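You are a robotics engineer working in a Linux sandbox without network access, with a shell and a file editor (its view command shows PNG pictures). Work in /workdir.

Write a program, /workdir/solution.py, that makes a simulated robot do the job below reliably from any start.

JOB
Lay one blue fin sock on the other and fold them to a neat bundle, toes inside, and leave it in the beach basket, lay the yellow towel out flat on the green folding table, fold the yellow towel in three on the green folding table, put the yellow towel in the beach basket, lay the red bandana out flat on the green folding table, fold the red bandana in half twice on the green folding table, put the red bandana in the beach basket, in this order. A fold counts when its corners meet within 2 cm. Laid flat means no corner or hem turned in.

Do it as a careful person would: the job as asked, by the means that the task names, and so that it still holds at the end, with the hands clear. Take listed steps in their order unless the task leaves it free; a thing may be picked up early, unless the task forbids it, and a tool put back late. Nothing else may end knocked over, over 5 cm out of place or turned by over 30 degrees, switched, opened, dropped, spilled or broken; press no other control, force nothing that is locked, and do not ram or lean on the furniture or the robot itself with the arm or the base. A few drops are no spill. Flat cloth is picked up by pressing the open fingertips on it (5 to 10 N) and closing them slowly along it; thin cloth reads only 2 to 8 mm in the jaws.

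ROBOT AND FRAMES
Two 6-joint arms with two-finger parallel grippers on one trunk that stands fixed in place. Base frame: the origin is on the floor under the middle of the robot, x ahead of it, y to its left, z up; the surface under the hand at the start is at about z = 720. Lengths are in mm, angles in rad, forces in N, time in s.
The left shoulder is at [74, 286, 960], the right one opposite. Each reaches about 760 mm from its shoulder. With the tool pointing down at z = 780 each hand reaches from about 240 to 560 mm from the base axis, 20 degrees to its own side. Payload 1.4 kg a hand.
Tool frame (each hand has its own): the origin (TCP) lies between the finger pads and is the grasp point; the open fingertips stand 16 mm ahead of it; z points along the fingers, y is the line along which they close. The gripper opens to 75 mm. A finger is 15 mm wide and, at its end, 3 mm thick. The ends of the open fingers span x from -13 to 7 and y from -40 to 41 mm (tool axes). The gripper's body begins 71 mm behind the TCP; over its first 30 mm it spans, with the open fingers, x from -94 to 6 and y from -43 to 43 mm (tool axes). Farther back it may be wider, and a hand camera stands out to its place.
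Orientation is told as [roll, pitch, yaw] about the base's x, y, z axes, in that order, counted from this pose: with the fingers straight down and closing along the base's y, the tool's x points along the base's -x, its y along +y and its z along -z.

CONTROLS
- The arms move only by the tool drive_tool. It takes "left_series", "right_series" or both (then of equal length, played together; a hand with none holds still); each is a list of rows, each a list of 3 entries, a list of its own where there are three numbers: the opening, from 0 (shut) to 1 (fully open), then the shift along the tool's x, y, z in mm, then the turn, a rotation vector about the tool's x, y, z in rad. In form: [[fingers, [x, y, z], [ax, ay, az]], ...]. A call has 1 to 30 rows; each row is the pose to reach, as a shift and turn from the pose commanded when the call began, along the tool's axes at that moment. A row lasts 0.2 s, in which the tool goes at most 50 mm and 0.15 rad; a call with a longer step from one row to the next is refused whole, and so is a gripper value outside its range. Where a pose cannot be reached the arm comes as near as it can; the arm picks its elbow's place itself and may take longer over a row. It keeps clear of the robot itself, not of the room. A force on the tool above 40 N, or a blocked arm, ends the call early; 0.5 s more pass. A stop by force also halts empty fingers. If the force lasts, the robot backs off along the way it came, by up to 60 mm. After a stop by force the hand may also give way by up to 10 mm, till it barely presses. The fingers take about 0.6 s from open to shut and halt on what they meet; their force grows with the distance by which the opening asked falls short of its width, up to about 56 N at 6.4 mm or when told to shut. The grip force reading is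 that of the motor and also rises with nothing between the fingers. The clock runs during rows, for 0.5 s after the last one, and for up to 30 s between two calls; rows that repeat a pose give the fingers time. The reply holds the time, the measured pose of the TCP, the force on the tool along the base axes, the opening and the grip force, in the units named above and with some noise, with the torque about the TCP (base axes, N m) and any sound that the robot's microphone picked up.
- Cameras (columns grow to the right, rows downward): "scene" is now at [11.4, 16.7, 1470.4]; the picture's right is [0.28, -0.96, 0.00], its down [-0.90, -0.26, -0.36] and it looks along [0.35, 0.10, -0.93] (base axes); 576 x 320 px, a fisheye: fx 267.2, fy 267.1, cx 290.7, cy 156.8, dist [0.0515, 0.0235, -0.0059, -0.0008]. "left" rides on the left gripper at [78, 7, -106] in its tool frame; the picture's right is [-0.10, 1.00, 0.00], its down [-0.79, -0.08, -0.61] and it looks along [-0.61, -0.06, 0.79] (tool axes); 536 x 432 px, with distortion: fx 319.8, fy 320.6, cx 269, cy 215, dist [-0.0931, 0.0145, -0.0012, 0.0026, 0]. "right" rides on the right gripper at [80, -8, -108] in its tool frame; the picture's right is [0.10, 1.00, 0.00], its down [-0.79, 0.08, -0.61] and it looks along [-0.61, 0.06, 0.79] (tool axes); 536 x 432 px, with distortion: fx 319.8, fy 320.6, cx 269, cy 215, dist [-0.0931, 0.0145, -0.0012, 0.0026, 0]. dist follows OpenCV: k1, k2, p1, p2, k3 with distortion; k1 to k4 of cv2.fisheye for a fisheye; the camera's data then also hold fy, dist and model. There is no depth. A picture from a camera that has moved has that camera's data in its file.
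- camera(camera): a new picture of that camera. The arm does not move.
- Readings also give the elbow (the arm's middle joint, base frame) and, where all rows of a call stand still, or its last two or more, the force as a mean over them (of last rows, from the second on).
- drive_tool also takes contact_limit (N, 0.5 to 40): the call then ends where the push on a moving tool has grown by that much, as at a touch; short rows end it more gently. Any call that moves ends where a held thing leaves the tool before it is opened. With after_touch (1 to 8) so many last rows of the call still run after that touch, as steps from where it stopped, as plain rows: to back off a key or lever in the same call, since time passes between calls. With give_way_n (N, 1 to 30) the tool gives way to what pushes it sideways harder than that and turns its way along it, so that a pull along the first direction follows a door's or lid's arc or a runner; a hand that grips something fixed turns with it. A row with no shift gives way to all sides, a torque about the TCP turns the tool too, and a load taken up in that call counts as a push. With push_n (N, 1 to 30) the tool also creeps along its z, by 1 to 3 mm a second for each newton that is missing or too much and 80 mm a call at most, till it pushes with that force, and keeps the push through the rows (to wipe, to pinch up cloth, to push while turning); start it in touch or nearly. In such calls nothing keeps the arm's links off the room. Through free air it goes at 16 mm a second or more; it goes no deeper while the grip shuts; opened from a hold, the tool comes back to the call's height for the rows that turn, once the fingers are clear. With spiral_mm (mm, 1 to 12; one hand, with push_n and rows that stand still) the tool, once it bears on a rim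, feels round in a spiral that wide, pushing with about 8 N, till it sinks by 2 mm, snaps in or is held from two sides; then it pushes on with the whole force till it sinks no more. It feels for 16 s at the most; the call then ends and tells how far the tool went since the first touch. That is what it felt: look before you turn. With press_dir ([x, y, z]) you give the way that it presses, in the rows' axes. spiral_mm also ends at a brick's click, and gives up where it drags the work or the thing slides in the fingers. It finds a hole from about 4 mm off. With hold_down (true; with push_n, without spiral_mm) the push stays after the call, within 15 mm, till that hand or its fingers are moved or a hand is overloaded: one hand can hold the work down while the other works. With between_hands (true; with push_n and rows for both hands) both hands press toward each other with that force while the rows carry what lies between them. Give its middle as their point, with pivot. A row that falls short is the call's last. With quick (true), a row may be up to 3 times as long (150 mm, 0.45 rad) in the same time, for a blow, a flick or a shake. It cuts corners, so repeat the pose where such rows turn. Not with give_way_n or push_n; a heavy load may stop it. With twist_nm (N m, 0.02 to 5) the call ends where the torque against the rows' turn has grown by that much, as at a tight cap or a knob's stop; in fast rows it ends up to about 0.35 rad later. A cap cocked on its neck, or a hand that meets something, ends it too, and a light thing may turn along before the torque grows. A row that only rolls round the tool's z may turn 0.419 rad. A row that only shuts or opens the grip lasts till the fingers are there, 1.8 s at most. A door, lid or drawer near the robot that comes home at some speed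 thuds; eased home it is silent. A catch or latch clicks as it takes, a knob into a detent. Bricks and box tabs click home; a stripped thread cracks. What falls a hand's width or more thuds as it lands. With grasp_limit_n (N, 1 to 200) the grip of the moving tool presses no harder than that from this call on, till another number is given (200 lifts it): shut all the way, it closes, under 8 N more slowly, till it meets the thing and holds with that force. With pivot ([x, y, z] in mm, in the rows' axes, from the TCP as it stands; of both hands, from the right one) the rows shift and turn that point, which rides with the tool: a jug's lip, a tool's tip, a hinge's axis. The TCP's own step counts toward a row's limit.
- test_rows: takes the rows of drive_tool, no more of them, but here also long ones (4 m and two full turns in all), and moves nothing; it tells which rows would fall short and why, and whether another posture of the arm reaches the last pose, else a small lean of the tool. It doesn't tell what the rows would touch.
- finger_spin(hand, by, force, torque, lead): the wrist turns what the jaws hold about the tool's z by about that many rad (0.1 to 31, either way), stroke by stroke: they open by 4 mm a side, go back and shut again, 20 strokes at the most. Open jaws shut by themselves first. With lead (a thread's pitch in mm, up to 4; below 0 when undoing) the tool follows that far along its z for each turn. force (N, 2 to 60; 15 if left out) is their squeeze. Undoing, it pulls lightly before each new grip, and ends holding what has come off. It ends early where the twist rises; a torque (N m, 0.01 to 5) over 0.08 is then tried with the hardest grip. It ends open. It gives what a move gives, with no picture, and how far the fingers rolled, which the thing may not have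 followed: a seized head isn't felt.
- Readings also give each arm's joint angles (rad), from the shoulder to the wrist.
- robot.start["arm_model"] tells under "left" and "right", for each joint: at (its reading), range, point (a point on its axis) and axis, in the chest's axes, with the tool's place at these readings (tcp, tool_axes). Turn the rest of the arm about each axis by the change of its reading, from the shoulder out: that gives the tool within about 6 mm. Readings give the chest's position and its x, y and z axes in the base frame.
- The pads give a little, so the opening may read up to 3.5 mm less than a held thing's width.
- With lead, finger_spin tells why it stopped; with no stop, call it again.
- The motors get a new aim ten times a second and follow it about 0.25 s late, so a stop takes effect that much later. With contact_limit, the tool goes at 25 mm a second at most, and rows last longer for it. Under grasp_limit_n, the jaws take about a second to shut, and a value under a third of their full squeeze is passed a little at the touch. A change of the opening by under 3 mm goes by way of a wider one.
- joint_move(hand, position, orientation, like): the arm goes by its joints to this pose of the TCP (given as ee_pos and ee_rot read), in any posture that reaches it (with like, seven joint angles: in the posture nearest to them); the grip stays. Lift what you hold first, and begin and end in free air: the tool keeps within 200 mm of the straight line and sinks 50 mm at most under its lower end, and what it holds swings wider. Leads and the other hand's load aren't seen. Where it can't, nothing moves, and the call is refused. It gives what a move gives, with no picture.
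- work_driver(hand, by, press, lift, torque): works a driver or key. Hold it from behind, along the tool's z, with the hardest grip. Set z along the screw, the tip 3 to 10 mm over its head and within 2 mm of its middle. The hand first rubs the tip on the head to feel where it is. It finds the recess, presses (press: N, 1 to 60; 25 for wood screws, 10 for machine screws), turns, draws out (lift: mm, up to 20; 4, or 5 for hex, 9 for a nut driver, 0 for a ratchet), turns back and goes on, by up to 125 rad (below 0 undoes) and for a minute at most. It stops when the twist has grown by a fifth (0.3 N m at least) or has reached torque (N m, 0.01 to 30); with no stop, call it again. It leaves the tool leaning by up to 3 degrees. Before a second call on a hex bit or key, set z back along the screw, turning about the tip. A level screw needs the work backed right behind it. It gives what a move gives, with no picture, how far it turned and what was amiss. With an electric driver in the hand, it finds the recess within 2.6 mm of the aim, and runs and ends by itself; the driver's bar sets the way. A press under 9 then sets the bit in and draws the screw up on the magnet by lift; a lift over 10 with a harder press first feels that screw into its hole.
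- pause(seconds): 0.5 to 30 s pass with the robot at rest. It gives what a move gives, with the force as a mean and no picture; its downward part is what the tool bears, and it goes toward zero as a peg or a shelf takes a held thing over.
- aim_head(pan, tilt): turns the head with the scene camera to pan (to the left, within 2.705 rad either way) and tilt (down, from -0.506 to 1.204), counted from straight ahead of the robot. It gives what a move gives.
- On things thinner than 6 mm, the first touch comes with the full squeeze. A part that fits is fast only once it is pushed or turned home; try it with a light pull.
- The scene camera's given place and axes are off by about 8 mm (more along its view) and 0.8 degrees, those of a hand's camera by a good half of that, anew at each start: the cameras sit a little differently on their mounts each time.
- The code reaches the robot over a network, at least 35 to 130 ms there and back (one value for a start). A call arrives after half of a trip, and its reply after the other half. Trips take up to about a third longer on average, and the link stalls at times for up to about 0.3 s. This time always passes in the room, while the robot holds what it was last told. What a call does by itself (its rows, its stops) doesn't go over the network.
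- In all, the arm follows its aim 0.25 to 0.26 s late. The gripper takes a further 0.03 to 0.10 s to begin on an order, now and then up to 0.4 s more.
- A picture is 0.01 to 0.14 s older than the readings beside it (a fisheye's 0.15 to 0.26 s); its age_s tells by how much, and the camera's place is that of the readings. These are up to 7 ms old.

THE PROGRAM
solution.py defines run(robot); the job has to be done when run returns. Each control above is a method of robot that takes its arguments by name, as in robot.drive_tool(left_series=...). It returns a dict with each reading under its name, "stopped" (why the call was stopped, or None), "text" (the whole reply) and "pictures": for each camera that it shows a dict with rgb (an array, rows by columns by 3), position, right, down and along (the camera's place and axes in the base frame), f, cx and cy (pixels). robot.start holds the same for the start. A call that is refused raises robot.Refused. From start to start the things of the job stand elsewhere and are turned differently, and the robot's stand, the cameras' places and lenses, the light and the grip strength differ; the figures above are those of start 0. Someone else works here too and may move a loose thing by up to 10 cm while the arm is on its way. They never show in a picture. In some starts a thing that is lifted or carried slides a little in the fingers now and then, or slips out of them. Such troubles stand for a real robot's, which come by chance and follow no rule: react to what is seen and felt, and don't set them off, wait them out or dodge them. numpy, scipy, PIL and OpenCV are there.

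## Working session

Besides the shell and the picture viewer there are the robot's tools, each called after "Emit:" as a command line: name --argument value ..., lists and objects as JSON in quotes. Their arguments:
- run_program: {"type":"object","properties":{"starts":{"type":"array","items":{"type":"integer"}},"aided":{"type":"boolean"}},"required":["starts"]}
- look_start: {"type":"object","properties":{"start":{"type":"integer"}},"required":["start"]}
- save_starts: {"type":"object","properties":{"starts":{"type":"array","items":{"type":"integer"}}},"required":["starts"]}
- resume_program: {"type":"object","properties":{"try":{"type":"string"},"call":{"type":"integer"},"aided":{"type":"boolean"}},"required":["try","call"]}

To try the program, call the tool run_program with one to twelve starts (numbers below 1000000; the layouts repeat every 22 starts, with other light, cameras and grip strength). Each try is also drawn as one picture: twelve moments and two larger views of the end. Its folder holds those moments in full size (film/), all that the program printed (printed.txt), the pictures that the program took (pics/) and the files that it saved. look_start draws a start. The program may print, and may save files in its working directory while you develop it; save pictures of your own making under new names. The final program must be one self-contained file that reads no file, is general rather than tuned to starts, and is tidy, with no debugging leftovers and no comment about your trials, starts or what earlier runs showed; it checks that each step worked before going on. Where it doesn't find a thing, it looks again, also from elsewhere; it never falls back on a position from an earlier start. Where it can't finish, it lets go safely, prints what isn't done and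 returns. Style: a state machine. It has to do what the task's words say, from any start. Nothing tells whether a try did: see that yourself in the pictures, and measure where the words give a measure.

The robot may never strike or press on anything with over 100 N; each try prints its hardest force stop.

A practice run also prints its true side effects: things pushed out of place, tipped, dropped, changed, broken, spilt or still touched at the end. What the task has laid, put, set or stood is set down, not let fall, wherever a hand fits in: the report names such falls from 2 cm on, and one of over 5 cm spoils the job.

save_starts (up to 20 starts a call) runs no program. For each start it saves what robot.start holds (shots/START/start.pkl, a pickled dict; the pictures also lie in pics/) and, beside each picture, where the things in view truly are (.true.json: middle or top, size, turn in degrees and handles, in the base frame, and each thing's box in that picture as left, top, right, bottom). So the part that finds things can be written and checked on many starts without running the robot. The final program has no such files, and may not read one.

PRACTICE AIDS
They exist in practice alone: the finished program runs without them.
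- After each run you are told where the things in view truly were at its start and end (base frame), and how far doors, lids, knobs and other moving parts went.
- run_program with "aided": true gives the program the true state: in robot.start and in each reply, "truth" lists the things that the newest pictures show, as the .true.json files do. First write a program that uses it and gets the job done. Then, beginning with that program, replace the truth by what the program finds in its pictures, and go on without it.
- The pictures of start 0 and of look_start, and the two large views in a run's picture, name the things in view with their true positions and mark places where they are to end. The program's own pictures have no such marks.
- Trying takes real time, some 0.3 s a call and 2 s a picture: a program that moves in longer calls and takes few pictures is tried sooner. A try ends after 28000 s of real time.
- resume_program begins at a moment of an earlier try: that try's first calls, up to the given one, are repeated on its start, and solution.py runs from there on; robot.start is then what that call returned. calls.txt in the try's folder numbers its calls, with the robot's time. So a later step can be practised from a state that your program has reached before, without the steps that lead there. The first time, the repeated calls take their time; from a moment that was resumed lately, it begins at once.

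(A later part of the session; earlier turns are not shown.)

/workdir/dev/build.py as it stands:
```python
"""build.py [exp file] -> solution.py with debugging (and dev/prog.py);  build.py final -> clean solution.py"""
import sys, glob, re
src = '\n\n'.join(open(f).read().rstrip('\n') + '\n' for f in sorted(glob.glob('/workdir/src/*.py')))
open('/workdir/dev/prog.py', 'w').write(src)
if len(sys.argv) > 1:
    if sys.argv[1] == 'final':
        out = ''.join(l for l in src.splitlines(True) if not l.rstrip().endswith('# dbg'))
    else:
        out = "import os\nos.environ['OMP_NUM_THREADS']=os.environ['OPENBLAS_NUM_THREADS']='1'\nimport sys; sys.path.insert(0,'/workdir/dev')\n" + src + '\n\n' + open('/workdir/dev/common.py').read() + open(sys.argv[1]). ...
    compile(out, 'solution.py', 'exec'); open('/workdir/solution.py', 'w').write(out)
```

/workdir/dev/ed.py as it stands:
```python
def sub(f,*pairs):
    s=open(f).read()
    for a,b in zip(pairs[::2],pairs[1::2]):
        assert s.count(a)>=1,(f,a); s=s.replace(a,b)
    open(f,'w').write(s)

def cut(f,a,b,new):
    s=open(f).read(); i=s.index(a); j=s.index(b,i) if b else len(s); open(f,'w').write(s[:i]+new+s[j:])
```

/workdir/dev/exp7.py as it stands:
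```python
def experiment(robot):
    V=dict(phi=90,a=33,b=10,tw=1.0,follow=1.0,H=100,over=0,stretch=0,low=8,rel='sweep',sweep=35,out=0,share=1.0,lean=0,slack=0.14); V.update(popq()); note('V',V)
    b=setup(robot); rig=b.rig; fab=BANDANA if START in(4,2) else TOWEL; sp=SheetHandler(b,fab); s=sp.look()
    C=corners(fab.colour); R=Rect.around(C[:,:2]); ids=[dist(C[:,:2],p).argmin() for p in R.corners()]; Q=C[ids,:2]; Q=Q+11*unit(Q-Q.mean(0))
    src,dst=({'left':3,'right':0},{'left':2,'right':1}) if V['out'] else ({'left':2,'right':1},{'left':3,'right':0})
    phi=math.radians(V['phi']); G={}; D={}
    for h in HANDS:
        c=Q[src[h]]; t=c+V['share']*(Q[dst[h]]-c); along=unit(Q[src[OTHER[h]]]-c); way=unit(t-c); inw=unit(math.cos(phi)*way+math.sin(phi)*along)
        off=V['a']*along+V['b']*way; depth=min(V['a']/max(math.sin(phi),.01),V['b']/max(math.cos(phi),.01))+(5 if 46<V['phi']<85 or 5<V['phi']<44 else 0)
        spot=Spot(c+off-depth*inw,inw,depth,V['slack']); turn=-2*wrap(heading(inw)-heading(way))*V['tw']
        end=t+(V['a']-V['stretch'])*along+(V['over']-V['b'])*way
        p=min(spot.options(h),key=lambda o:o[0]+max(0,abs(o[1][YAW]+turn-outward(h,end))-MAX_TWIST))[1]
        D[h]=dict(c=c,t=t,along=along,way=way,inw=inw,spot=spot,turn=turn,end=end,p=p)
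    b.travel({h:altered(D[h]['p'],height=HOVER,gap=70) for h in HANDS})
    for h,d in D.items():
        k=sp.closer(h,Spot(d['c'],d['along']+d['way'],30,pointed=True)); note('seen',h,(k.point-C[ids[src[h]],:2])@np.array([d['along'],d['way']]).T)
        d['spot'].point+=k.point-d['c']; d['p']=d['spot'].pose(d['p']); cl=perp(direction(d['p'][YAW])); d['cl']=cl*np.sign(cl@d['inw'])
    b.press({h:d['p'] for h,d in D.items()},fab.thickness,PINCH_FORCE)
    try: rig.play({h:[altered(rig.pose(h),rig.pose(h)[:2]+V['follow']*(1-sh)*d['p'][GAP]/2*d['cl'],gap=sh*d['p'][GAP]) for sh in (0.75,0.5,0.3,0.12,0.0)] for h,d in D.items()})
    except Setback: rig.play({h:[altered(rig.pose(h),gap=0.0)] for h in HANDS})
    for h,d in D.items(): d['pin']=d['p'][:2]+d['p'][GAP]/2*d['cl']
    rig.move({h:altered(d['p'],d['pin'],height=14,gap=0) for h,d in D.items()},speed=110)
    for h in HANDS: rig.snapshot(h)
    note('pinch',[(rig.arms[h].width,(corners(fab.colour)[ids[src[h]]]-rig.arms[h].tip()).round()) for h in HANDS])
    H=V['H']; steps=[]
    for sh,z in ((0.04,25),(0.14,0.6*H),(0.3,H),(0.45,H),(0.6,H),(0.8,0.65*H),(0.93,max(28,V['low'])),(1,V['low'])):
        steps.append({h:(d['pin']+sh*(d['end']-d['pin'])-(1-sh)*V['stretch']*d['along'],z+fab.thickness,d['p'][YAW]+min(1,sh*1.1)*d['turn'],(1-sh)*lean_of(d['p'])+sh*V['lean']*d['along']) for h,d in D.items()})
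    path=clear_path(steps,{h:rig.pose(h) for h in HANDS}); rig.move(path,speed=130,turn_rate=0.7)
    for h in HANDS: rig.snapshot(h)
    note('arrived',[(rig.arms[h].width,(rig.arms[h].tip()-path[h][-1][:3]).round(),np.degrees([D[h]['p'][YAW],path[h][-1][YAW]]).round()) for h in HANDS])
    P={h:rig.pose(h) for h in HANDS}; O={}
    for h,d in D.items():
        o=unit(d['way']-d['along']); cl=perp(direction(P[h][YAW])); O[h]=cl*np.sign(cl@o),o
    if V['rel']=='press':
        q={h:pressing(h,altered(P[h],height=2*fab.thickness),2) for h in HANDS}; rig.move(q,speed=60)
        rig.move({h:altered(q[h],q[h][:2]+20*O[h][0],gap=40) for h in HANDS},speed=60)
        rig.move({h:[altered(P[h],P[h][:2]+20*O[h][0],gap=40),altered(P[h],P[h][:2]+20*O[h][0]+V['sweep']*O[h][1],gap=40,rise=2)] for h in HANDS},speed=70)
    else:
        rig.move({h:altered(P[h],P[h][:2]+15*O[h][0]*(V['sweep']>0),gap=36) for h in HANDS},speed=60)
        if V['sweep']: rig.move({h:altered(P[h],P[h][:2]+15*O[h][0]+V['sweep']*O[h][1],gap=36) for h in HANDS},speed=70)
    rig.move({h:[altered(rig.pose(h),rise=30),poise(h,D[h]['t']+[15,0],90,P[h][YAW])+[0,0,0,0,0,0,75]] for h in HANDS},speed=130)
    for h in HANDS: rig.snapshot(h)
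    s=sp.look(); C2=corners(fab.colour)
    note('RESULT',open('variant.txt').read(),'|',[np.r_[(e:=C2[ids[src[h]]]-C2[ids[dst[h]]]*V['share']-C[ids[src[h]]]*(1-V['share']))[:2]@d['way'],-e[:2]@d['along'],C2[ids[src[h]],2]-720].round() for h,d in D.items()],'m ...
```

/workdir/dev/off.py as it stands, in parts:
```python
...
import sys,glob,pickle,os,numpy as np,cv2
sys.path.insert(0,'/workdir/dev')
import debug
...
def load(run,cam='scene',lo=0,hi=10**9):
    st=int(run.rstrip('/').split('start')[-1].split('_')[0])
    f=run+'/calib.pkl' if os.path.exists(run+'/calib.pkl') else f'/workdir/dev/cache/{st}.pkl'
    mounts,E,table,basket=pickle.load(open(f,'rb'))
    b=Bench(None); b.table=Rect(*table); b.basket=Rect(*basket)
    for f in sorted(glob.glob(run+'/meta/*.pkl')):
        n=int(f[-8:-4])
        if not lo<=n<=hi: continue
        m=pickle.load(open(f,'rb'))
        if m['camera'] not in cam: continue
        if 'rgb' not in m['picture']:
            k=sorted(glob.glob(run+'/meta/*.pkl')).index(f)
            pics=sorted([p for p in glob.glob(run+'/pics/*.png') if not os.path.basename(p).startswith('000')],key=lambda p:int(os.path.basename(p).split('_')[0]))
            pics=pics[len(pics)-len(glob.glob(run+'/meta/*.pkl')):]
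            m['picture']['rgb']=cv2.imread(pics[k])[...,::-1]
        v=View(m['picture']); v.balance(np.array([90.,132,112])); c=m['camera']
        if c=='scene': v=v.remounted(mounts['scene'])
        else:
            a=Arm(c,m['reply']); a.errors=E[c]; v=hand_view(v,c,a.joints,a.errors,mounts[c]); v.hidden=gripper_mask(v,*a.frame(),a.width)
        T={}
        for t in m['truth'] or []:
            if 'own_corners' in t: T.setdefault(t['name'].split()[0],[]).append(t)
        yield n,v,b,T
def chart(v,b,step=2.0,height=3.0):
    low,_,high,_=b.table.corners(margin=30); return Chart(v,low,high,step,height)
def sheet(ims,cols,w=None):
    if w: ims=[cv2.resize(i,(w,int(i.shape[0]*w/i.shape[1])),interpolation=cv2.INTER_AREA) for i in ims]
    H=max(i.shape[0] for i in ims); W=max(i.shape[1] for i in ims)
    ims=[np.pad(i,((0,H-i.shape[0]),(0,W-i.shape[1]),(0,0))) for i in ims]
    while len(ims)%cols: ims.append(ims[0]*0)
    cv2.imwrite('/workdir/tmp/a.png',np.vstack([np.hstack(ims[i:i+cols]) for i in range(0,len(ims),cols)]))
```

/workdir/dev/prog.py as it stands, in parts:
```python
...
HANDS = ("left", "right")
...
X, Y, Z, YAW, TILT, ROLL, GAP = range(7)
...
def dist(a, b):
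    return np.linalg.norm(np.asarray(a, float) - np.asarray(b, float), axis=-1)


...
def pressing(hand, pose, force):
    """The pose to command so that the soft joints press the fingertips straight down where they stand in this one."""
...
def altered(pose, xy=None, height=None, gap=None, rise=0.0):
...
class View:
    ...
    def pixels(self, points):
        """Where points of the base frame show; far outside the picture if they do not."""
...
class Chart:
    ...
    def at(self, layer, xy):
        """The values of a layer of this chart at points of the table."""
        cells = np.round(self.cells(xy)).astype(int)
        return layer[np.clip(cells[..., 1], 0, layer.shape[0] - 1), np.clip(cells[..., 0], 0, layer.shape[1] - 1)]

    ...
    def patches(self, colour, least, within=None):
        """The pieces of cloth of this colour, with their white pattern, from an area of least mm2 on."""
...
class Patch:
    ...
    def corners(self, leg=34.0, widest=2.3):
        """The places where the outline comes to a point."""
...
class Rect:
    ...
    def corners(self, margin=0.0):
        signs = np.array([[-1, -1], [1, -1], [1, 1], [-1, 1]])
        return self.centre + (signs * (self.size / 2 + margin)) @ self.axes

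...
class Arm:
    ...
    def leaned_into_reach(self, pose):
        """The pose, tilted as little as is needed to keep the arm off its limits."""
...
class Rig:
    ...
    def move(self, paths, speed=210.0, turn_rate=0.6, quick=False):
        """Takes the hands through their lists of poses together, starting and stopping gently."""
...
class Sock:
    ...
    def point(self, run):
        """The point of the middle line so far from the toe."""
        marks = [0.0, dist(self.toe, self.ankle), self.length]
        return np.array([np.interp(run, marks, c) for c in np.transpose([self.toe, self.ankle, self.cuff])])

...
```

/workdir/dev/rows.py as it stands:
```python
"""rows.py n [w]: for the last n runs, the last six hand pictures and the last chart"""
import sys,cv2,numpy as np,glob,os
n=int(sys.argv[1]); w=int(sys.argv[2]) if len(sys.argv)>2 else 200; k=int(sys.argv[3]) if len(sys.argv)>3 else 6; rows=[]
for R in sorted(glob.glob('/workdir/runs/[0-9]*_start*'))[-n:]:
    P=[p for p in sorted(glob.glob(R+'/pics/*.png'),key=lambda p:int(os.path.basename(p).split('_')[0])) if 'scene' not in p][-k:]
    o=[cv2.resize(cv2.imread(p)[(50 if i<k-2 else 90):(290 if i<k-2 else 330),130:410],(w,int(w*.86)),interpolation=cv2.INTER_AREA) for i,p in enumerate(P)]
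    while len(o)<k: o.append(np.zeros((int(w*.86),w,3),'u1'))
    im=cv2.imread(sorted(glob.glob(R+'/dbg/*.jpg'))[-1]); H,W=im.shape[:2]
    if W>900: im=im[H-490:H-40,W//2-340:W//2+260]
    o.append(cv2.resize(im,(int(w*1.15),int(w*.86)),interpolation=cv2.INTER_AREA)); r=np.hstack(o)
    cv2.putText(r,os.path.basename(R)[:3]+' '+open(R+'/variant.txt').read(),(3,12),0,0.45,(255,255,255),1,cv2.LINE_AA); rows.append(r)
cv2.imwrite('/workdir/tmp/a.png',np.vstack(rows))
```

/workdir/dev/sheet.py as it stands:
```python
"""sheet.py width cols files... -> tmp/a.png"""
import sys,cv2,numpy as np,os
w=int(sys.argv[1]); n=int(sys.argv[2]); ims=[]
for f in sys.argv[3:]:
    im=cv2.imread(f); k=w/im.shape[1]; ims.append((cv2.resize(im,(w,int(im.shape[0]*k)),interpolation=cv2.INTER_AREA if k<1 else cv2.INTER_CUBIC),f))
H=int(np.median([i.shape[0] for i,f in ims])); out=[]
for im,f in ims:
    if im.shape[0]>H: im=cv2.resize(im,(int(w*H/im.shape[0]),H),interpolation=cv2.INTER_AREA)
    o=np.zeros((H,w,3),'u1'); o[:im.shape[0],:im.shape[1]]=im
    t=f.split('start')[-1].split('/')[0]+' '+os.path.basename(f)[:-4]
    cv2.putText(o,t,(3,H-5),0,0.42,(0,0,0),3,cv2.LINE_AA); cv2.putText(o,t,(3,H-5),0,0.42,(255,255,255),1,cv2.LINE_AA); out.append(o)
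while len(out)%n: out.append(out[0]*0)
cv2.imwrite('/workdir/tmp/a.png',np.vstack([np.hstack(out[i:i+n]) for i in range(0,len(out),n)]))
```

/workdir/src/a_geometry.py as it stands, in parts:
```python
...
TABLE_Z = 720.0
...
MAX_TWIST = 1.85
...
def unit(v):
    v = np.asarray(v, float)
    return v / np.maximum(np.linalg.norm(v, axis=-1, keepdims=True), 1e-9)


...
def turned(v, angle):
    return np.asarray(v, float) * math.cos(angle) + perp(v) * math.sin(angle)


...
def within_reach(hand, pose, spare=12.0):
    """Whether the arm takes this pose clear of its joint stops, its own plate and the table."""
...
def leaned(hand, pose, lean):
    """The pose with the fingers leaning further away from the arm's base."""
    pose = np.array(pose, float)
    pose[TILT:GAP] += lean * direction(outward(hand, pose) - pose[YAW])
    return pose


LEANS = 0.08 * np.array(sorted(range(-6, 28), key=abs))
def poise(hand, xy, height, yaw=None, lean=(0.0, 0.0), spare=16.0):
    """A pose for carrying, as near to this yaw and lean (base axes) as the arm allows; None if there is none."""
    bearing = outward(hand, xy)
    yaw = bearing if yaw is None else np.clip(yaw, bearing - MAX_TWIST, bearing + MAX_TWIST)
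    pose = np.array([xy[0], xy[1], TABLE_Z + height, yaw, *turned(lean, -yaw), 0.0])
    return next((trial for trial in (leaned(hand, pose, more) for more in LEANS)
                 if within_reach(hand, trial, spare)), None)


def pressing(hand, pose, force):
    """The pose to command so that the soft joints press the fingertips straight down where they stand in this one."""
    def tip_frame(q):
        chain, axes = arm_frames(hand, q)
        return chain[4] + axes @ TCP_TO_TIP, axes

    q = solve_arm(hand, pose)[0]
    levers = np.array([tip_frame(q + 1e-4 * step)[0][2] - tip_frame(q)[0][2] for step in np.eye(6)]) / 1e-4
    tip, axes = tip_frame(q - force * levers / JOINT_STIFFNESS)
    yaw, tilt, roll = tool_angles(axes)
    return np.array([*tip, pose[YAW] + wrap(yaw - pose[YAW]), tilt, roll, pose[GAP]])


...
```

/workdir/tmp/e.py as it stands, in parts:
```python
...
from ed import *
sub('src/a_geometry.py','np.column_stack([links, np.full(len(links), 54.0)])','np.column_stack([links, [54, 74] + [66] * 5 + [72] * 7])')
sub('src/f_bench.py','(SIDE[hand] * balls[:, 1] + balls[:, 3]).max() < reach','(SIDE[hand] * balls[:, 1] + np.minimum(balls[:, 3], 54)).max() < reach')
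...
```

View /workdir/tmp/a.png

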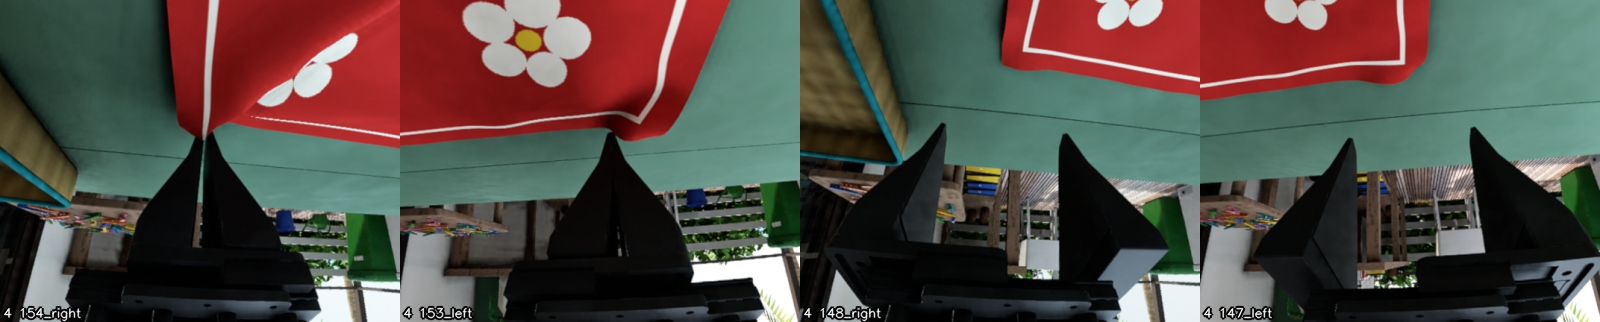

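```bash
cd /workdir && cat > tmp/t10.py <<'E'
import sys; sys.path.insert(0,'/workdir/dev')
from off import *
ims=[]
for n,v,b,T in load('/workdir/runs/021_start4','scene left right',112,134):
    C=np.array(T['red'][0]['own_corners']); im=cv2.resize(v.rgb[...,::-1],None,fx=3,fy=3,interpolation=cv2.INTER_CUBIC)
    px=v.pixels(C)
    for p in px: cv2.circle(im,tuple(np.round((p+.5)*3-.5).astype(int).tolist()),3,(255,255,0),-1)
    if n in(112,116,117,134):
        if n==112: c=px.mean(0)
        else: c=px[dist(px,v.centre).argmin()]
        c=np.clip((c*3).astype(int),300,np.array(im.shape[1::-1])-300); ims.append(im[c[1]-300:c[1]+300,c[0]-300:c[0]+300])
    if n==112:
        P=chart(v,b).patches('red',3000)[0]; print([k.point.round() for k in P.corners()],C)
sheet(ims,2)
E
python3 tmp/t10.py
```

```text
[array([ 656., -207.]), array([663., 194.]), array([243., 209.]), array([ 230., -201.])] [[ 243.  200.  721.]
 [ 644.  197.  721.]
 [ 648. -205.  724.]
 [ 236. -198.  722.]]
```

View /workdir/tmp/a.png

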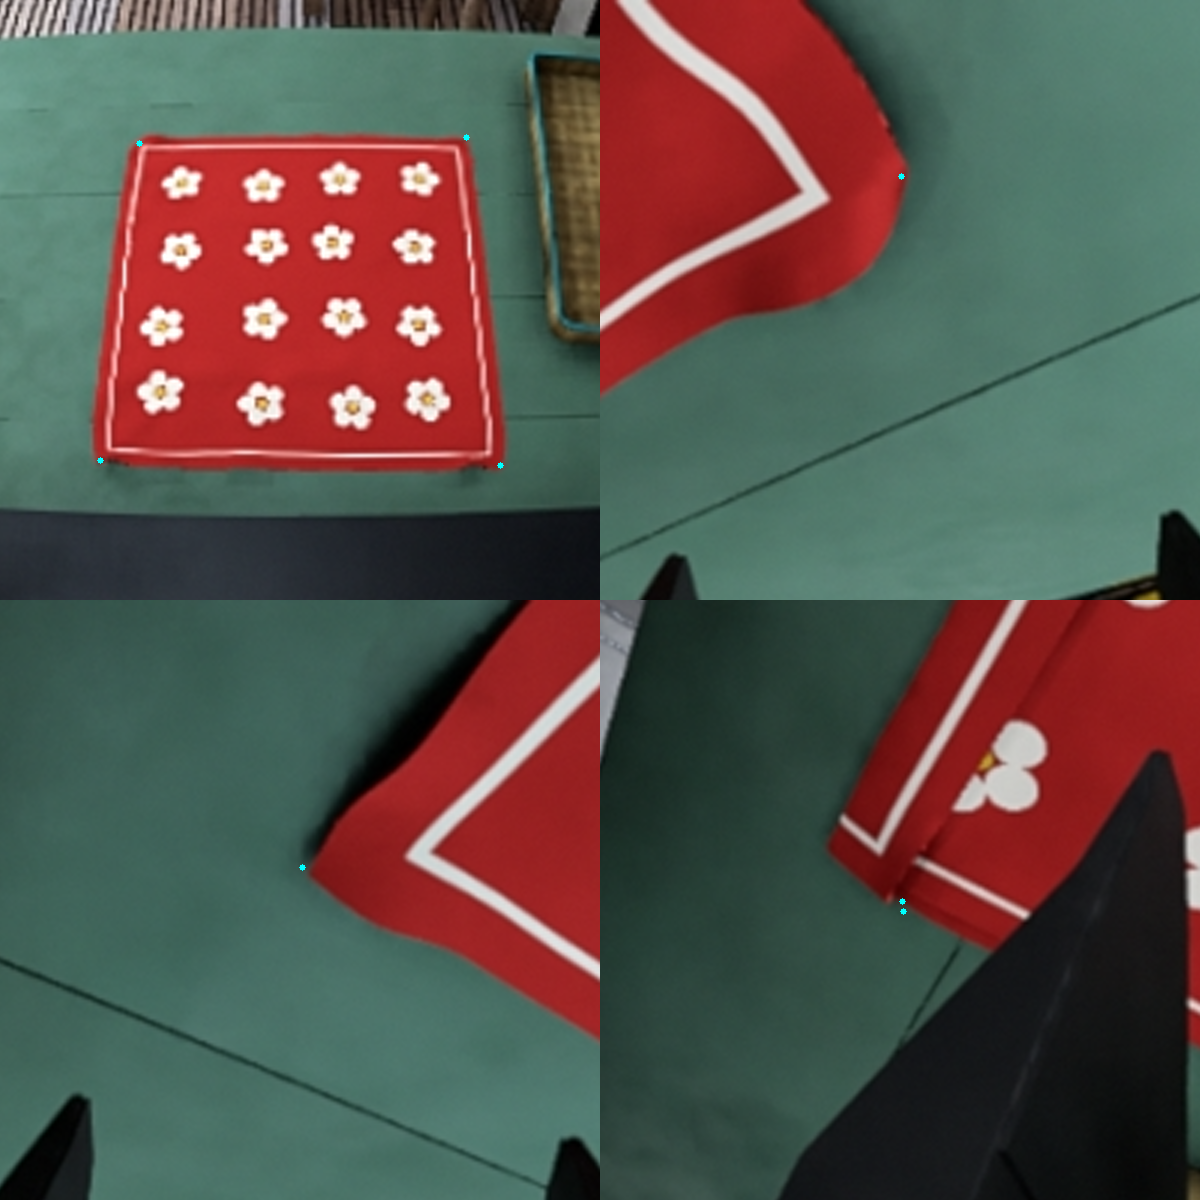

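```bash
cd /workdir && python3 - <<'E'
import sys; sys.path.insert(0,'dev')
from ed import *
cut('src/a_geometry.py','    yaw = bearing if yaw is None else np.clip','def pressing','''    twist = 0.0 if yaw is None else np.clip(yaw - bearing, -MAX_TWIST, MAX_TWIST)
    for yaw in bearing + np.linspace(twist, 0.0, 1 + int(abs(twist) / 0.2)):
        pose = np.array([xy[0], xy[1], TABLE_Z + height, yaw, *turned(lean, -yaw), 0.0])
        for more in LEANS:
            if within_reach(hand, leaned(hand, pose, more), spare):
                return leaned(hand, pose, more)
    return None


''')
sub('dev/exp7.py','Q=Q+11*unit(Q-Q.mean(0))','Q=Q+3*unit(Q-Q.mean(0))','a=33,b=10','a=33,b=16',"d['spot'].point+=k.point-d['c']; ","")
E
cat > dev/queue.txt <<'E'
phi=90
phi=45,a=23,b=23
phi=90,tw=0,low=14
phi=0,a=16,b=33,slack=0.6
E
python3 dev/build.py dev/exp7.py
```

```text
(no output)
```

Emit:
resume_program --try "021_start4" --call 112 --aided true

```text
start 4: the program ran to its end; ended at 235 s after 21 calls; force stops 0; side effects: bandana is still touched; picture: runs/023_start4/film.png
truly, at the start (base frame, mm): beach basket top [562.0, -427.0, 724.0], turned -94.0 degrees; blue fin sock middle [380.0, 26.0, 723.0], its own corners (two of the hem, then the upper outer ends) [[229.0, 134.0, 726.0], [343.0, -50.0, 722.0], [566.0, -33.0, 723.0], [556.0, 42.0, 726.0]], the middle of its top edge [359.0, 47.0, 722.0], 100% lying open; blue fin sock middle [375.0, -151.0, 723.0], its own corners (two of the hem, then the upper outer ends) [[254.0, -9.0, 726.0], [320.0, -215.0, 722.0], [541.0, -253.0, 723.0], [549.0, -178.0, 726.0]], the middle of its top edge [359.0, -125.0, 722.0], 100% lying open; yellow towel middle [327.0, 296.0, 741.0], its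 own corners [[275.0, 336.0, 723.0], [360.0, 420.0, 724.0], [409.0, 360.0, 731.0], [205.0, 237.0, 723.0]], 26% lying open; green folding table top [500.0, -40.0, 720.0], turned -90.0 degrees; red bandana middle [604.0, 299.0, 749.0], its own corners [[623.0, 312.0, 721.0], [528.0, 172.0, 731.0], [669.0, 329.0, 733.0], [685.0, 436.0, 721.0]], 15% lying open
truly, at the end (base frame, mm): yellow towel middle [332.0, 473.0, 746.0], its own corners [[328.0, 457.0, 722.0], [332.0, 566.0, 721.0], [338.0, 540.0, 759.0], [275.0, 392.0, 723.0]], 21% lying open; green folding table top [500.0, -40.0, 720.0], turned -90.0 degrees; red bandana middle [290.0, 15.0, 723.0], its own corners [[203.0, 219.0, 721.0], [226.0, 186.0, 731.0], [233.0, -186.0, 733.0], [195.0, -187.0, 722.0]], 47% lying open; beach basket middle [562.0, -427.0, 740.0], turned -94.0 degrees
```

Emit:
resume_program --try "021_start4" --call 112 --aided true

```text
start 4: the program ran to its end; ended at 239 s after 26 calls; force stops 0; side effects: none; picture: runs/024_start4/film.png
truly, at the start (base frame, mm): beach basket top [562.0, -427.0, 724.0], turned -94.0 degrees; blue fin sock middle [380.0, 26.0, 723.0], its own corners (two of the hem, then the upper outer ends) [[229.0, 134.0, 726.0], [343.0, -50.0, 722.0], [566.0, -33.0, 723.0], [556.0, 42.0, 726.0]], the middle of its top edge [359.0, 47.0, 722.0], 100% lying open; blue fin sock middle [375.0, -151.0, 723.0], its own corners (two of the hem, then the upper outer ends) [[254.0, -9.0, 726.0], [320.0, -215.0, 722.0], [541.0, -253.0, 723.0], [549.0, -178.0, 726.0]], the middle of its top edge [359.0, -125.0, 722.0], 100% lying open; yellow towel middle [327.0, 296.0, 741.0], its own corners [[275.0, 336.0, 723.0], [360.0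, 420.0, 724.0], [409.0, 360.0, 731.0], [205.0, 237.0, 723.0]], 26% lying open; green folding table top [500.0, -40.0, 720.0], turned -90.0 degrees; red bandana middle [604.0, 299.0, 749.0], its own corners [[623.0, 312.0, 721.0], [528.0, 172.0, 731.0], [669.0, 329.0, 733.0], [685.0, 436.0, 721.0]], 15% lying open
truly, at the end (base frame, mm): beach basket top [562.0, -427.0, 724.0], turned -94.0 degrees; blue fin sock middle [502.0, -432.0, 734.0], its own corners (two of the hem, then the upper outer ends) [[537.0, -408.0, 728.0], [428.0, -478.0, 725.0], [523.0, -442.0, 725.0], [518.0, -464.0, 726.0]], the middle of its top edge [510.0, -454.0, 741.0], 45% lying open; blue fin sock middle [504.0, -431.0, 753.0], its own corners (two of the hem, then the upper outer ends) [[525.0, -426.0, 756.0], [431.0, -460.0, 737.0], [556.0, -439.0, 738.0], [525.0, -466.0, 742.0]], the middle of its top edge [498.0, -430.0, 771.0], 48% lying open; yellow towel middle [332.0, 473.0, 746.0], its own corners [[328.0, 457.0, 722.0], [332.0, 566.0, 721.0], [338.0, 540.0, 759.0], [275.0, 392.0, 723.0]], 21% lying open; green folding table top [500.0, -40.0, 720.0], turned -90.0 degrees; red bandana middle [335.0, 2.0, 722.0], its own corners [[235.0, 208.0, 721.0], [248.0, 199.0, 736.0], [234.0, -204.0, 735.0], [230.0, -206.0, 722.0]], 51% lying open; beach basket middle [562.0, -427.0, 740.0], turned -94.0 degrees
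```

```bash
cd /workdir; dev/lg runs/02[34]*/log.txt | grep -vE "anchor|seen| V "; python3 dev/rows.py 2 220
```

```text
[15 225s] pinch [2.7 [13 -0 2] 2.2 [15 -4 -4]]
[18 231s] arrived [2.8 [13 -14 3] [1 -140] 2.2 [13 17 2] [1 141]]
[21 235s] TEXT ["right hand out of reach approached as far as the arm can: row 1 row 1: the arm would meet the robots body; short by 5.0 mm and 0.0 rad"]
[21 235s] rig.move{h:[alteredrig.posehrise=30poisehD[h][t]+[150]90P[h][YAW]+[00000075]] for h in HANDS}speed=130 | | File "solution.py" line 622 in move | self.play{hand: [poses[hand][i] for i in part] for hand in poses} quick | | File "solution.py" line 661 i
[21 235s] real 59.63
[15 225s] pinch [2.1 [1 -0 3] 1.9 [-1 -3 -5]]
[18 229s] arrived [1.7 [3 -2 2] [-45 -136] 1.8 [5 2 1] [45 133]]
[26 239s] RESULT phi=45a=23b=23 | [[-13 -9 16] [-4 -2 15]] moved [11.0 10.0] 0.51 736.00
[26 239s] real 63.83
```

View /workdir/tmp/a.png

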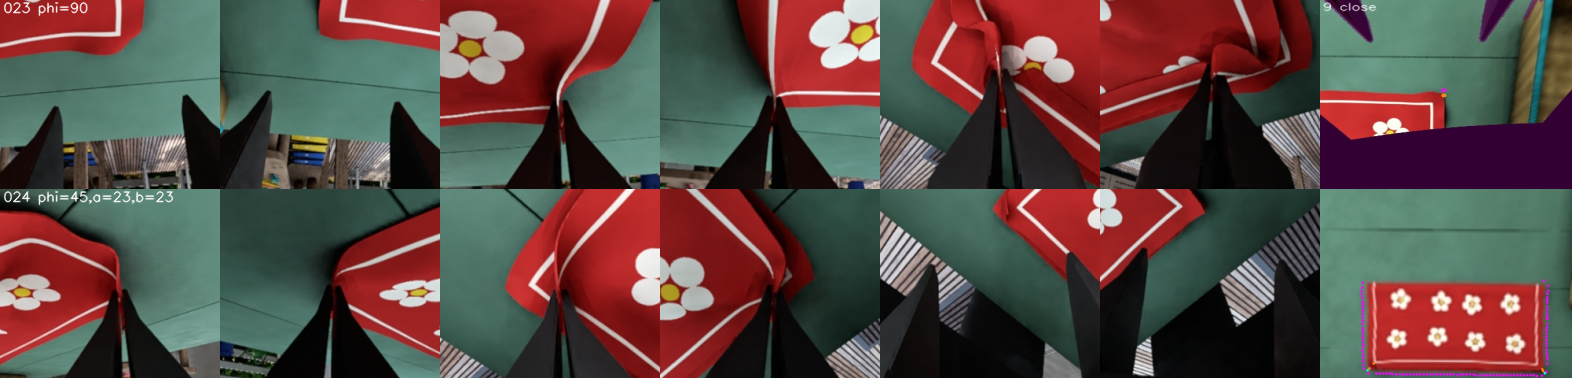

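```bash
cd /workdir && python3 dev/sheet.py 520 3 $(ls runs/024*/pics/1[5-9]*.png | grep -v scene | tail -6); tail -22 runs/024*/full.txt | W=150 dev/lg
```

```text
[10 220s] l [639.09 192.04 732 -0.78 0.6 0 44.53] off [-2 0 1] F [0 0.4 -0.2] w 44.50
[10 220s] r [642.59 -199.52 732 0.78 0.6 -0 44.53] off [1 1 4] F [-0.8 0.2 0.8] w 44.50
[11 222s] l [610.81 197.73 681.79 -0.76 0.51 -0.06 44.53] off [27 -6 40] F [-0.4 -0.6 6.5] w 44.50
[11 222s] r [612.7 -205.01 681.78 0.76 0.51 0.06 44.53] off [29 8 39] F [-2.6 -0.9 9.2] w 44.50
[12 223s] l [595.08 181.96 681.79 -0.76 0.51 -0.06 0 ] off [37 -6 40] F [1 0 7.1] w 2.10
[12 223s] r [597.01 -189.21 681.78 0.76 0.51 0.06 0 ] off [38 4 39] F [0.5 -0.9 7.3] w 1.90
[13 225s] l [623.36 176.28 734 -0.78 0.6 0 0 ] off [-0 -1 -3] F [3.6 -0.8 -0.3] w 2.10
[13 225s] r [626.91 -183.72 734 0.78 0.6 -0 0 ] off [-0 -0 -7] F [0.2 0.2 -1.1] w 1.90
[15 225s] pinch [2.1 [1 -0 3] 1.9 [-1 -3 -5]]
[16 229s] l [264.11 178.96 730 -2.37 0.06 -0.23 0 ] off [3 -2 2] F [-0.9 0.9 0.5] w 1.70
[16 229s] r [256.6 -177.46 730 2.33 0.06 0.31 0 ] off [5 2 1] F [-0.9 0.4 0.1] w 1.80
[18 229s] arrived [1.7 [3 -2 2] [-45 -136] 1.8 [5 2 1] [45 133]]
[19 231s] l [253.68 189.74 730 -2.37 0.07 -0.25 36 ] off [-0 1 1] F [-0.3 0.7 0.7] w 36.00
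[19 231s] r [245.67 -187.74 730 2.33 0.08 0.41 36 ] off [1 1 0] F [-0.7 -0.3 0.8] w 36.30
[20 232s] l [228.9 214.46 730 -2.37 0.14 -0.46 36 ] off [12 -9 2] F [1.3 -1.2 4.9] w 36.10
[20 232s] r [220.84 -212.4 730 2.33 0.15 0.64 36 ] off [7 6 1] F [-1.1 2.4 3.3] w 36.30
[21 234s] l [255.89 202.13 810 -2.31 0.07 -0.23 75 ] off [0 -2 -1] F [1.3 -0.3 -0.6] w 75.20
[21 234s] r [248.83 -200.07 810 2.33 0.06 0.23 75 ] off [-0 -0 -0] F [0.5 0.6 0.3] w 74.90
[24 238s] l [290.18 441.13 935 0.55 0 0 50 ] off [0 -1 0] F [-1.8 -1.1 -0.7] w 50.90
[24 238s] r [290.18 -441.13 935 -0.55 0 0 50 ] off [-0 2 -0] F [-0.3 0.8 0.2] w 49.90
[26 239s] RESULT phi=45a=23b=23 | [[-13 -9 16] [-4 -2 15]] moved [11.0 10.0] 0.51 736.00
[26 239s] real 63.83
```

View /workdir/tmp/a.png

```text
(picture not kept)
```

```bash
cd /workdir; cat dev/queue.txt; ls -d runs/02[2-9]*
```

```text
phi=90,tw=0,low=14
phi=0,a=16,b=33,slack=0.6
runs/022_start4
runs/023_start4
runs/024_start4
```

```bash
cd /workdir && python3 - <<'E'
import sys; sys.path.insert(0,'dev')
from ed import *
cut('dev/exp7.py',"    if V['rel']=='press':","    rig.move({h:[altered(rig.pose(h),rise=30)","""    def at(h,xy,z,gap):
        p=rig.arms[h].leaned_into_reach(altered(P[h],xy,z,gap)); return altered(p,rise=gap/2*abs(math.sin(p[ROLL])))
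    g=V['gap']; z=V['low']+fab.thickness
    if V['rel']=='press':
        q={h:pressing(h,altered(P[h],height=2*fab.thickness),2) for h in HANDS}; rig.move(q,speed=60)
        rig.move({h:altered(q[h],q[h][:2]+g/2*O[h][0],gap=g) for h in HANDS},speed=60)
    rig.move({h:at(h,P[h][:2]+g/2*O[h][0]*V['keep'],z,g) for h in HANDS},speed=60)
    if V['sweep']: rig.move({h:at(h,P[h][:2]+g/2*O[h][0]+V['sweep']*O[h][1],z-V['dip'],g) for h in HANDS},speed=70)
""")
sub('dev/exp7.py','phi=90,a=33,b=16','phi=45,a=23,b=23,gap=24,keep=1,dip=0')
E
cat > dev/queue.txt <<'E'
sweep=0,keep=0
tw=0.5,dip=4
out=1,dip=4
tw=0,dip=4
E
python3 dev/build.py dev/exp7.py
```

```text
(no output)
```

Emit:
resume_program --try "021_start4" --call 112 --aided true

```text
start 4: the program ran to its end; ended at 238 s after 25 calls; force stops 0; side effects: none; picture: runs/025_start4/film.png
truly, at the start (base frame, mm): beach basket top [562.0, -427.0, 724.0], turned -94.0 degrees; blue fin sock middle [380.0, 26.0, 723.0], its own corners (two of the hem, then the upper outer ends) [[229.0, 134.0, 726.0], [343.0, -50.0, 722.0], [566.0, -33.0, 723.0], [556.0, 42.0, 726.0]], the middle of its top edge [359.0, 47.0, 722.0], 100% lying open; blue fin sock middle [375.0, -151.0, 723.0], its own corners (two of the hem, then the upper outer ends) [[254.0, -9.0, 726.0], [320.0, -215.0, 722.0], [541.0, -253.0, 723.0], [549.0, -178.0, 726.0]], the middle of its top edge [359.0, -125.0, 722.0], 100% lying open; yellow towel middle [327.0, 296.0, 741.0], its own corners [[275.0, 336.0, 723.0], [360.0, 420.0, 724.0], [409.0, 360.0, 731.0], [205.0, 237.0, 723.0]], 26% lying open; green folding table top [500.0, -40.0, 720.0], turned -90.0 degrees; red bandana middle [604.0, 299.0, 749.0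], its own corners [[623.0, 312.0, 721.0], [528.0, 172.0, 731.0], [669.0, 329.0, 733.0], [685.0, 436.0, 721.0]], 15% lying open
truly, at the end (base frame, mm): beach basket top [562.0, -427.0, 724.0], turned -94.0 degrees; blue fin sock middle [502.0, -432.0, 734.0], its own corners (two of the hem, then the upper outer ends) [[537.0, -408.0, 728.0], [428.0, -478.0, 725.0], [523.0, -442.0, 725.0], [518.0, -464.0, 726.0]], the middle of its top edge [510.0, -454.0, 741.0], 45% lying open; blue fin sock middle [504.0, -431.0, 753.0], its own corners (two of the hem, then the upper outer ends) [[525.0, -426.0, 756.0], [431.0, -460.0, 737.0], [556.0, -439.0, 738.0], [525.0, -466.0, 742.0]], the middle of its top edge [498.0, -430.0, 771.0], 48% lying open; yellow towel middle [332.0, 473.0, 746.0], its own corners [[328.0, 457.0, 722.0], [332.0, 566.0, 721.0], [338.0, 540.0, 759.0], [275.0, 392.0, 723.0]], 21% lying open; green folding table top [500.0, -40.0, 720.0], turned -90.0 degrees; red bandana middle [324.0, 3.0, 723.0], its own corners [[235.0, 200.0, 721.0], [260.0, 167.0, 747.0], [278.0, -168.0, 760.0], [238.0, -197.0, 722.0]], 47% lying open; beach basket middle [562.0, -427.0, 740.0], turned -94.0 degrees
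```

Emit:
resume_program --try "021_start4" --call 112 --aided true

```text
start 4: the program ran to its end; ended at 246 s after 35 calls; force stops 0; side effects: none; picture: runs/026_start4/film.png
truly, at the start (base frame, mm): beach basket top [562.0, -427.0, 724.0], turned -94.0 degrees; blue fin sock middle [380.0, 26.0, 723.0], its own corners (two of the hem, then the upper outer ends) [[229.0, 134.0, 726.0], [343.0, -50.0, 722.0], [566.0, -33.0, 723.0], [556.0, 42.0, 726.0]], the middle of its top edge [359.0, 47.0, 722.0], 100% lying open; blue fin sock middle [375.0, -151.0, 723.0], its own corners (two of the hem, then the upper outer ends) [[254.0, -9.0, 726.0], [320.0, -215.0, 722.0], [541.0, -253.0, 723.0], [549.0, -178.0, 726.0]], the middle of its top edge [359.0, -125.0, 722.0], 100% lying open; yellow towel middle [327.0, 296.0, 741.0], its own corners [[275.0, 336.0, 723.0], [360.0, 420.0, 724.0], [409.0, 360.0, 731.0], [205.0, 237.0, 723.0]], 26% lying open; green folding table top [500.0, -40.0, 720.0], turned -90.0 degrees; red bandana middle [604.0, 299.0, 749.0], its own corners [[623.0, 312.0, 721.0], [528.0, 172.0, 731.0], [669.0, 329.0, 733.0], [685.0, 436.0, 721.0]], 15% lying open
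truly, at the end (base frame, mm): beach basket top [562.0, -427.0, 724.0], turned -94.0 degrees; blue fin sock middle [502.0, -432.0, 734.0], its own corners (two of the hem, then the upper outer ends) [[537.0, -408.0, 728.0], [428.0, -478.0, 725.0], [523.0, -442.0, 725.0], [518.0, -464.0, 726.0]], the middle of its top edge [510.0, -454.0, 741.0], 45% lying open; blue fin sock middle [504.0, -431.0, 753.0], its own corners (two of the hem, then the upper outer ends) [[525.0, -426.0, 756.0], [431.0, -460.0, 737.0], [556.0, -439.0, 738.0], [525.0, -466.0, 742.0]], the middle of its top edge [498.0, -430.0, 771.0], 48% lying open; yellow towel middle [332.0, 473.0, 746.0], its own corners [[328.0, 457.0, 722.0], [332.0, 566.0, 721.0], [338.0, 540.0, 759.0], [275.0, 392.0, 723.0]], 21% lying open; green folding table top [500.0, -40.0, 720.0], turned -90.0 degrees; red bandana middle [292.0, 21.0, 723.0], its own corners [[179.0, 208.0, 721.0], [241.0, 209.0, 725.0], [223.0, -146.0, 755.0], [227.0, -193.0, 722.0]], 47% lying open; beach basket middle [562.0, -427.0, 740.0], turned -94.0 degrees
```

Emit:
resume_program --try "021_start4" --call 112 --aided true

```text
start 4: the program ran to its end; ended at 236 s after 26 calls; force stops 0; side effects: none; picture: runs/027_start4/film.png
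truly, at the start (base frame, mm): beach basket top [562.0, -427.0, 724.0], turned -94.0 degrees; blue fin sock middle [380.0, 26.0, 723.0], its own corners (two of the hem, then the upper outer ends) [[229.0, 134.0, 726.0], [343.0, -50.0, 722.0], [566.0, -33.0, 723.0], [556.0, 42.0, 726.0]], the middle of its top edge [359.0, 47.0, 722.0], 100% lying open; blue fin sock middle [375.0, -151.0, 723.0], its own corners (two of the hem, then the upper outer ends) [[254.0, -9.0, 726.0], [320.0, -215.0, 722.0], [541.0, -253.0, 723.0], [549.0, -178.0, 726.0]], the middle of its top edge [359.0, -125.0, 722.0], 100% lying open; yellow towel middle [327.0, 296.0, 741.0], its own corners [[275.0, 336.0, 723.0], [360.0, 420.0, 724.0], [409.0, 360.0, 731.0], [205.0, 237.0, 723.0]], 26% lying open; green folding table top [500.0, -40.0, 720.0], turned -90.0 degrees; red bandana middle [604.0, 299.0, 749.0], its own corners [[623.0, 312.0, 721.0], [528.0, 172.0, 731.0], [669.0, 329.0, 733.0], [685.0, 436.0, 721.0]], 15% lying open
truly, at the end (base frame, mm): beach basket top [562.0, -427.0, 724.0], turned -94.0 degrees; blue fin sock middle [502.0, -432.0, 734.0], its own corners (two of the hem, then the upper outer ends) [[537.0, -408.0, 728.0], [428.0, -478.0, 725.0], [523.0, -442.0, 725.0], [518.0, -464.0, 726.0]], the middle of its top edge [510.0, -454.0, 741.0], 45% lying open; blue fin sock middle [504.0, -431.0, 753.0], its own corners (two of the hem, then the upper outer ends) [[525.0, -426.0, 756.0], [431.0, -460.0, 737.0], [556.0, -439.0, 738.0], [525.0, -466.0, 742.0]], the middle of its top edge [498.0, -430.0, 771.0], 48% lying open; yellow towel middle [332.0, 473.0, 746.0], its own corners [[328.0, 457.0, 722.0], [332.0, 566.0, 721.0], [338.0, 540.0, 759.0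], [275.0, 392.0, 723.0]], 21% lying open; green folding table top [500.0, -40.0, 720.0], turned -90.0 degrees; red bandana middle [543.0, 1.0, 723.0], its own corners [[621.0, 173.0, 741.0], [650.0, 195.0, 721.0], [649.0, -205.0, 724.0], [635.0, -190.0, 733.0]], 51% lying open; beach basket middle [562.0, -427.0, 740.0], turned -94.0 degrees
```

Emit:
resume_program --try "021_start4" --call 112 --aided true

```text
start 4: the program ran to its end; ended at 238 s after 26 calls; force stops 0; side effects: none; picture: runs/028_start4/film.png
truly, at the start (base frame, mm): beach basket top [562.0, -427.0, 724.0], turned -94.0 degrees; blue fin sock middle [380.0, 26.0, 723.0], its own corners (two of the hem, then the upper outer ends) [[229.0, 134.0, 726.0], [343.0, -50.0, 722.0], [566.0, -33.0, 723.0], [556.0, 42.0, 726.0]], the middle of its top edge [359.0, 47.0, 722.0], 100% lying open; blue fin sock middle [375.0, -151.0, 723.0], its own corners (two of the hem, then the upper outer ends) [[254.0, -9.0, 726.0], [320.0, -215.0, 722.0], [541.0, -253.0, 723.0], [549.0, -178.0, 726.0]], the middle of its top edge [359.0, -125.0, 722.0], 100% lying open; yellow towel middle [327.0, 296.0, 741.0], its own corners [[275.0, 336.0, 723.0], [360.0, 420.0, 724.0], [409.0, 360.0, 731.0], [205.0, 237.0, 723.0]], 26% lying open; green folding table top [500.0, -40.0, 720.0], turned -90.0 degrees; red bandana middle [604.0, 299.0, 749.0], its own corners [[623.0, 312.0, 721.0], [528.0, 172.0, 731.0], [669.0, 329.0, 733.0], [685.0, 436.0, 721.0]], 15% lying open
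truly, at the end (base frame, mm): beach basket top [562.0, -427.0, 724.0], turned -94.0 degrees; blue fin sock middle [502.0, -432.0, 734.0], its own corners (two of the hem, then the upper outer ends) [[537.0, -408.0, 728.0], [428.0, -478.0, 725.0], [523.0, -442.0, 725.0], [518.0, -464.0, 726.0]], the middle of its top edge [510.0, -454.0, 741.0], 45% lying open; blue fin sock middle [504.0, -431.0, 753.0], its own corners (two of the hem, then the upper outer ends) [[525.0, -426.0, 756.0], [431.0, -460.0, 737.0], [556.0, -439.0, 738.0], [525.0, -466.0, 742.0]], the middle of its top edge [498.0, -430.0, 771.0], 48% lying open; yellow towel middle [332.0, 473.0, 746.0], its own corners [[328.0, 457.0, 722.0], [332.0, 566.0, 721.0], [338.0, 540.0, 759.0], [275.0, 392.0, 723.0]], 21% lying open; green folding table top [500.0, -40.0, 720.0], turned -90.0 degrees; red bandana middle [316.0, -2.0, 723.0], its own corners [[213.0, 191.0, 721.0], [252.0, 180.0, 725.0], [250.0, -182.0, 759.0], [244.0, -206.0, 722.0]], 46% lying open; beach basket middle [562.0, -427.0, 740.0], turned -94.0 degrees
```

```bash
cd /workdir; dev/lg runs/02[5-8]*/log.txt | grep -vE "anchor|seen| V |real"; python3 dev/rows.py 4 220
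```

```text
[15 225s] pinch [2.1 [2 -0 4] 1.8 [-1 -1 -4]]
[18 229s] arrived [2.1 [9 -9 2] [-45 -136] 1.9 [11 10 1] [45 133]]
[25 238s] RESULT sweep=0keep=0 | [[-25 -33 27] [-40 -29 40]] moved [8.0 2.0] 0.47 760.00
[15 225s] pinch [2.1 [1 -1 3] 1.8 [-1 -2 -5]]
[18 229s] arrived [2.1 [4 -5 2] [-45 -90] 1.8 [5 4 1] [45 89]]
[35 246s] RESULT tw=0.5dip=4 | [[-62 0 5] [5 -47 35]] moved [64.0 10.0] 0.47 755.00
[15 223s] pinch [1.6 [4 3 -2] 1.3 [-0 -4 7]]
[18 228s] arrived [1.6 [-2 -2 5] [44 94] 1.3 [-2 2 1] [-46 -94]]
[26 236s] RESULT out=1dip=4 | [[-29 -23 21] [-14 -15 13]] moved [6.0 1.0] 0.51 741.00
[15 225s] pinch [2.1 [2 -1 6] 1.9 [-1 -3 -4]]
[18 229s] arrived [2.1 [3 -3 2] [-45 -45] 1.8 [3 1 1] [45 45]]
[26 238s] RESULT tw=0dip=4 | [[-39 -11 5] [-6 -24 39]] moved [31.0 11.0] 0.46 759.00
```

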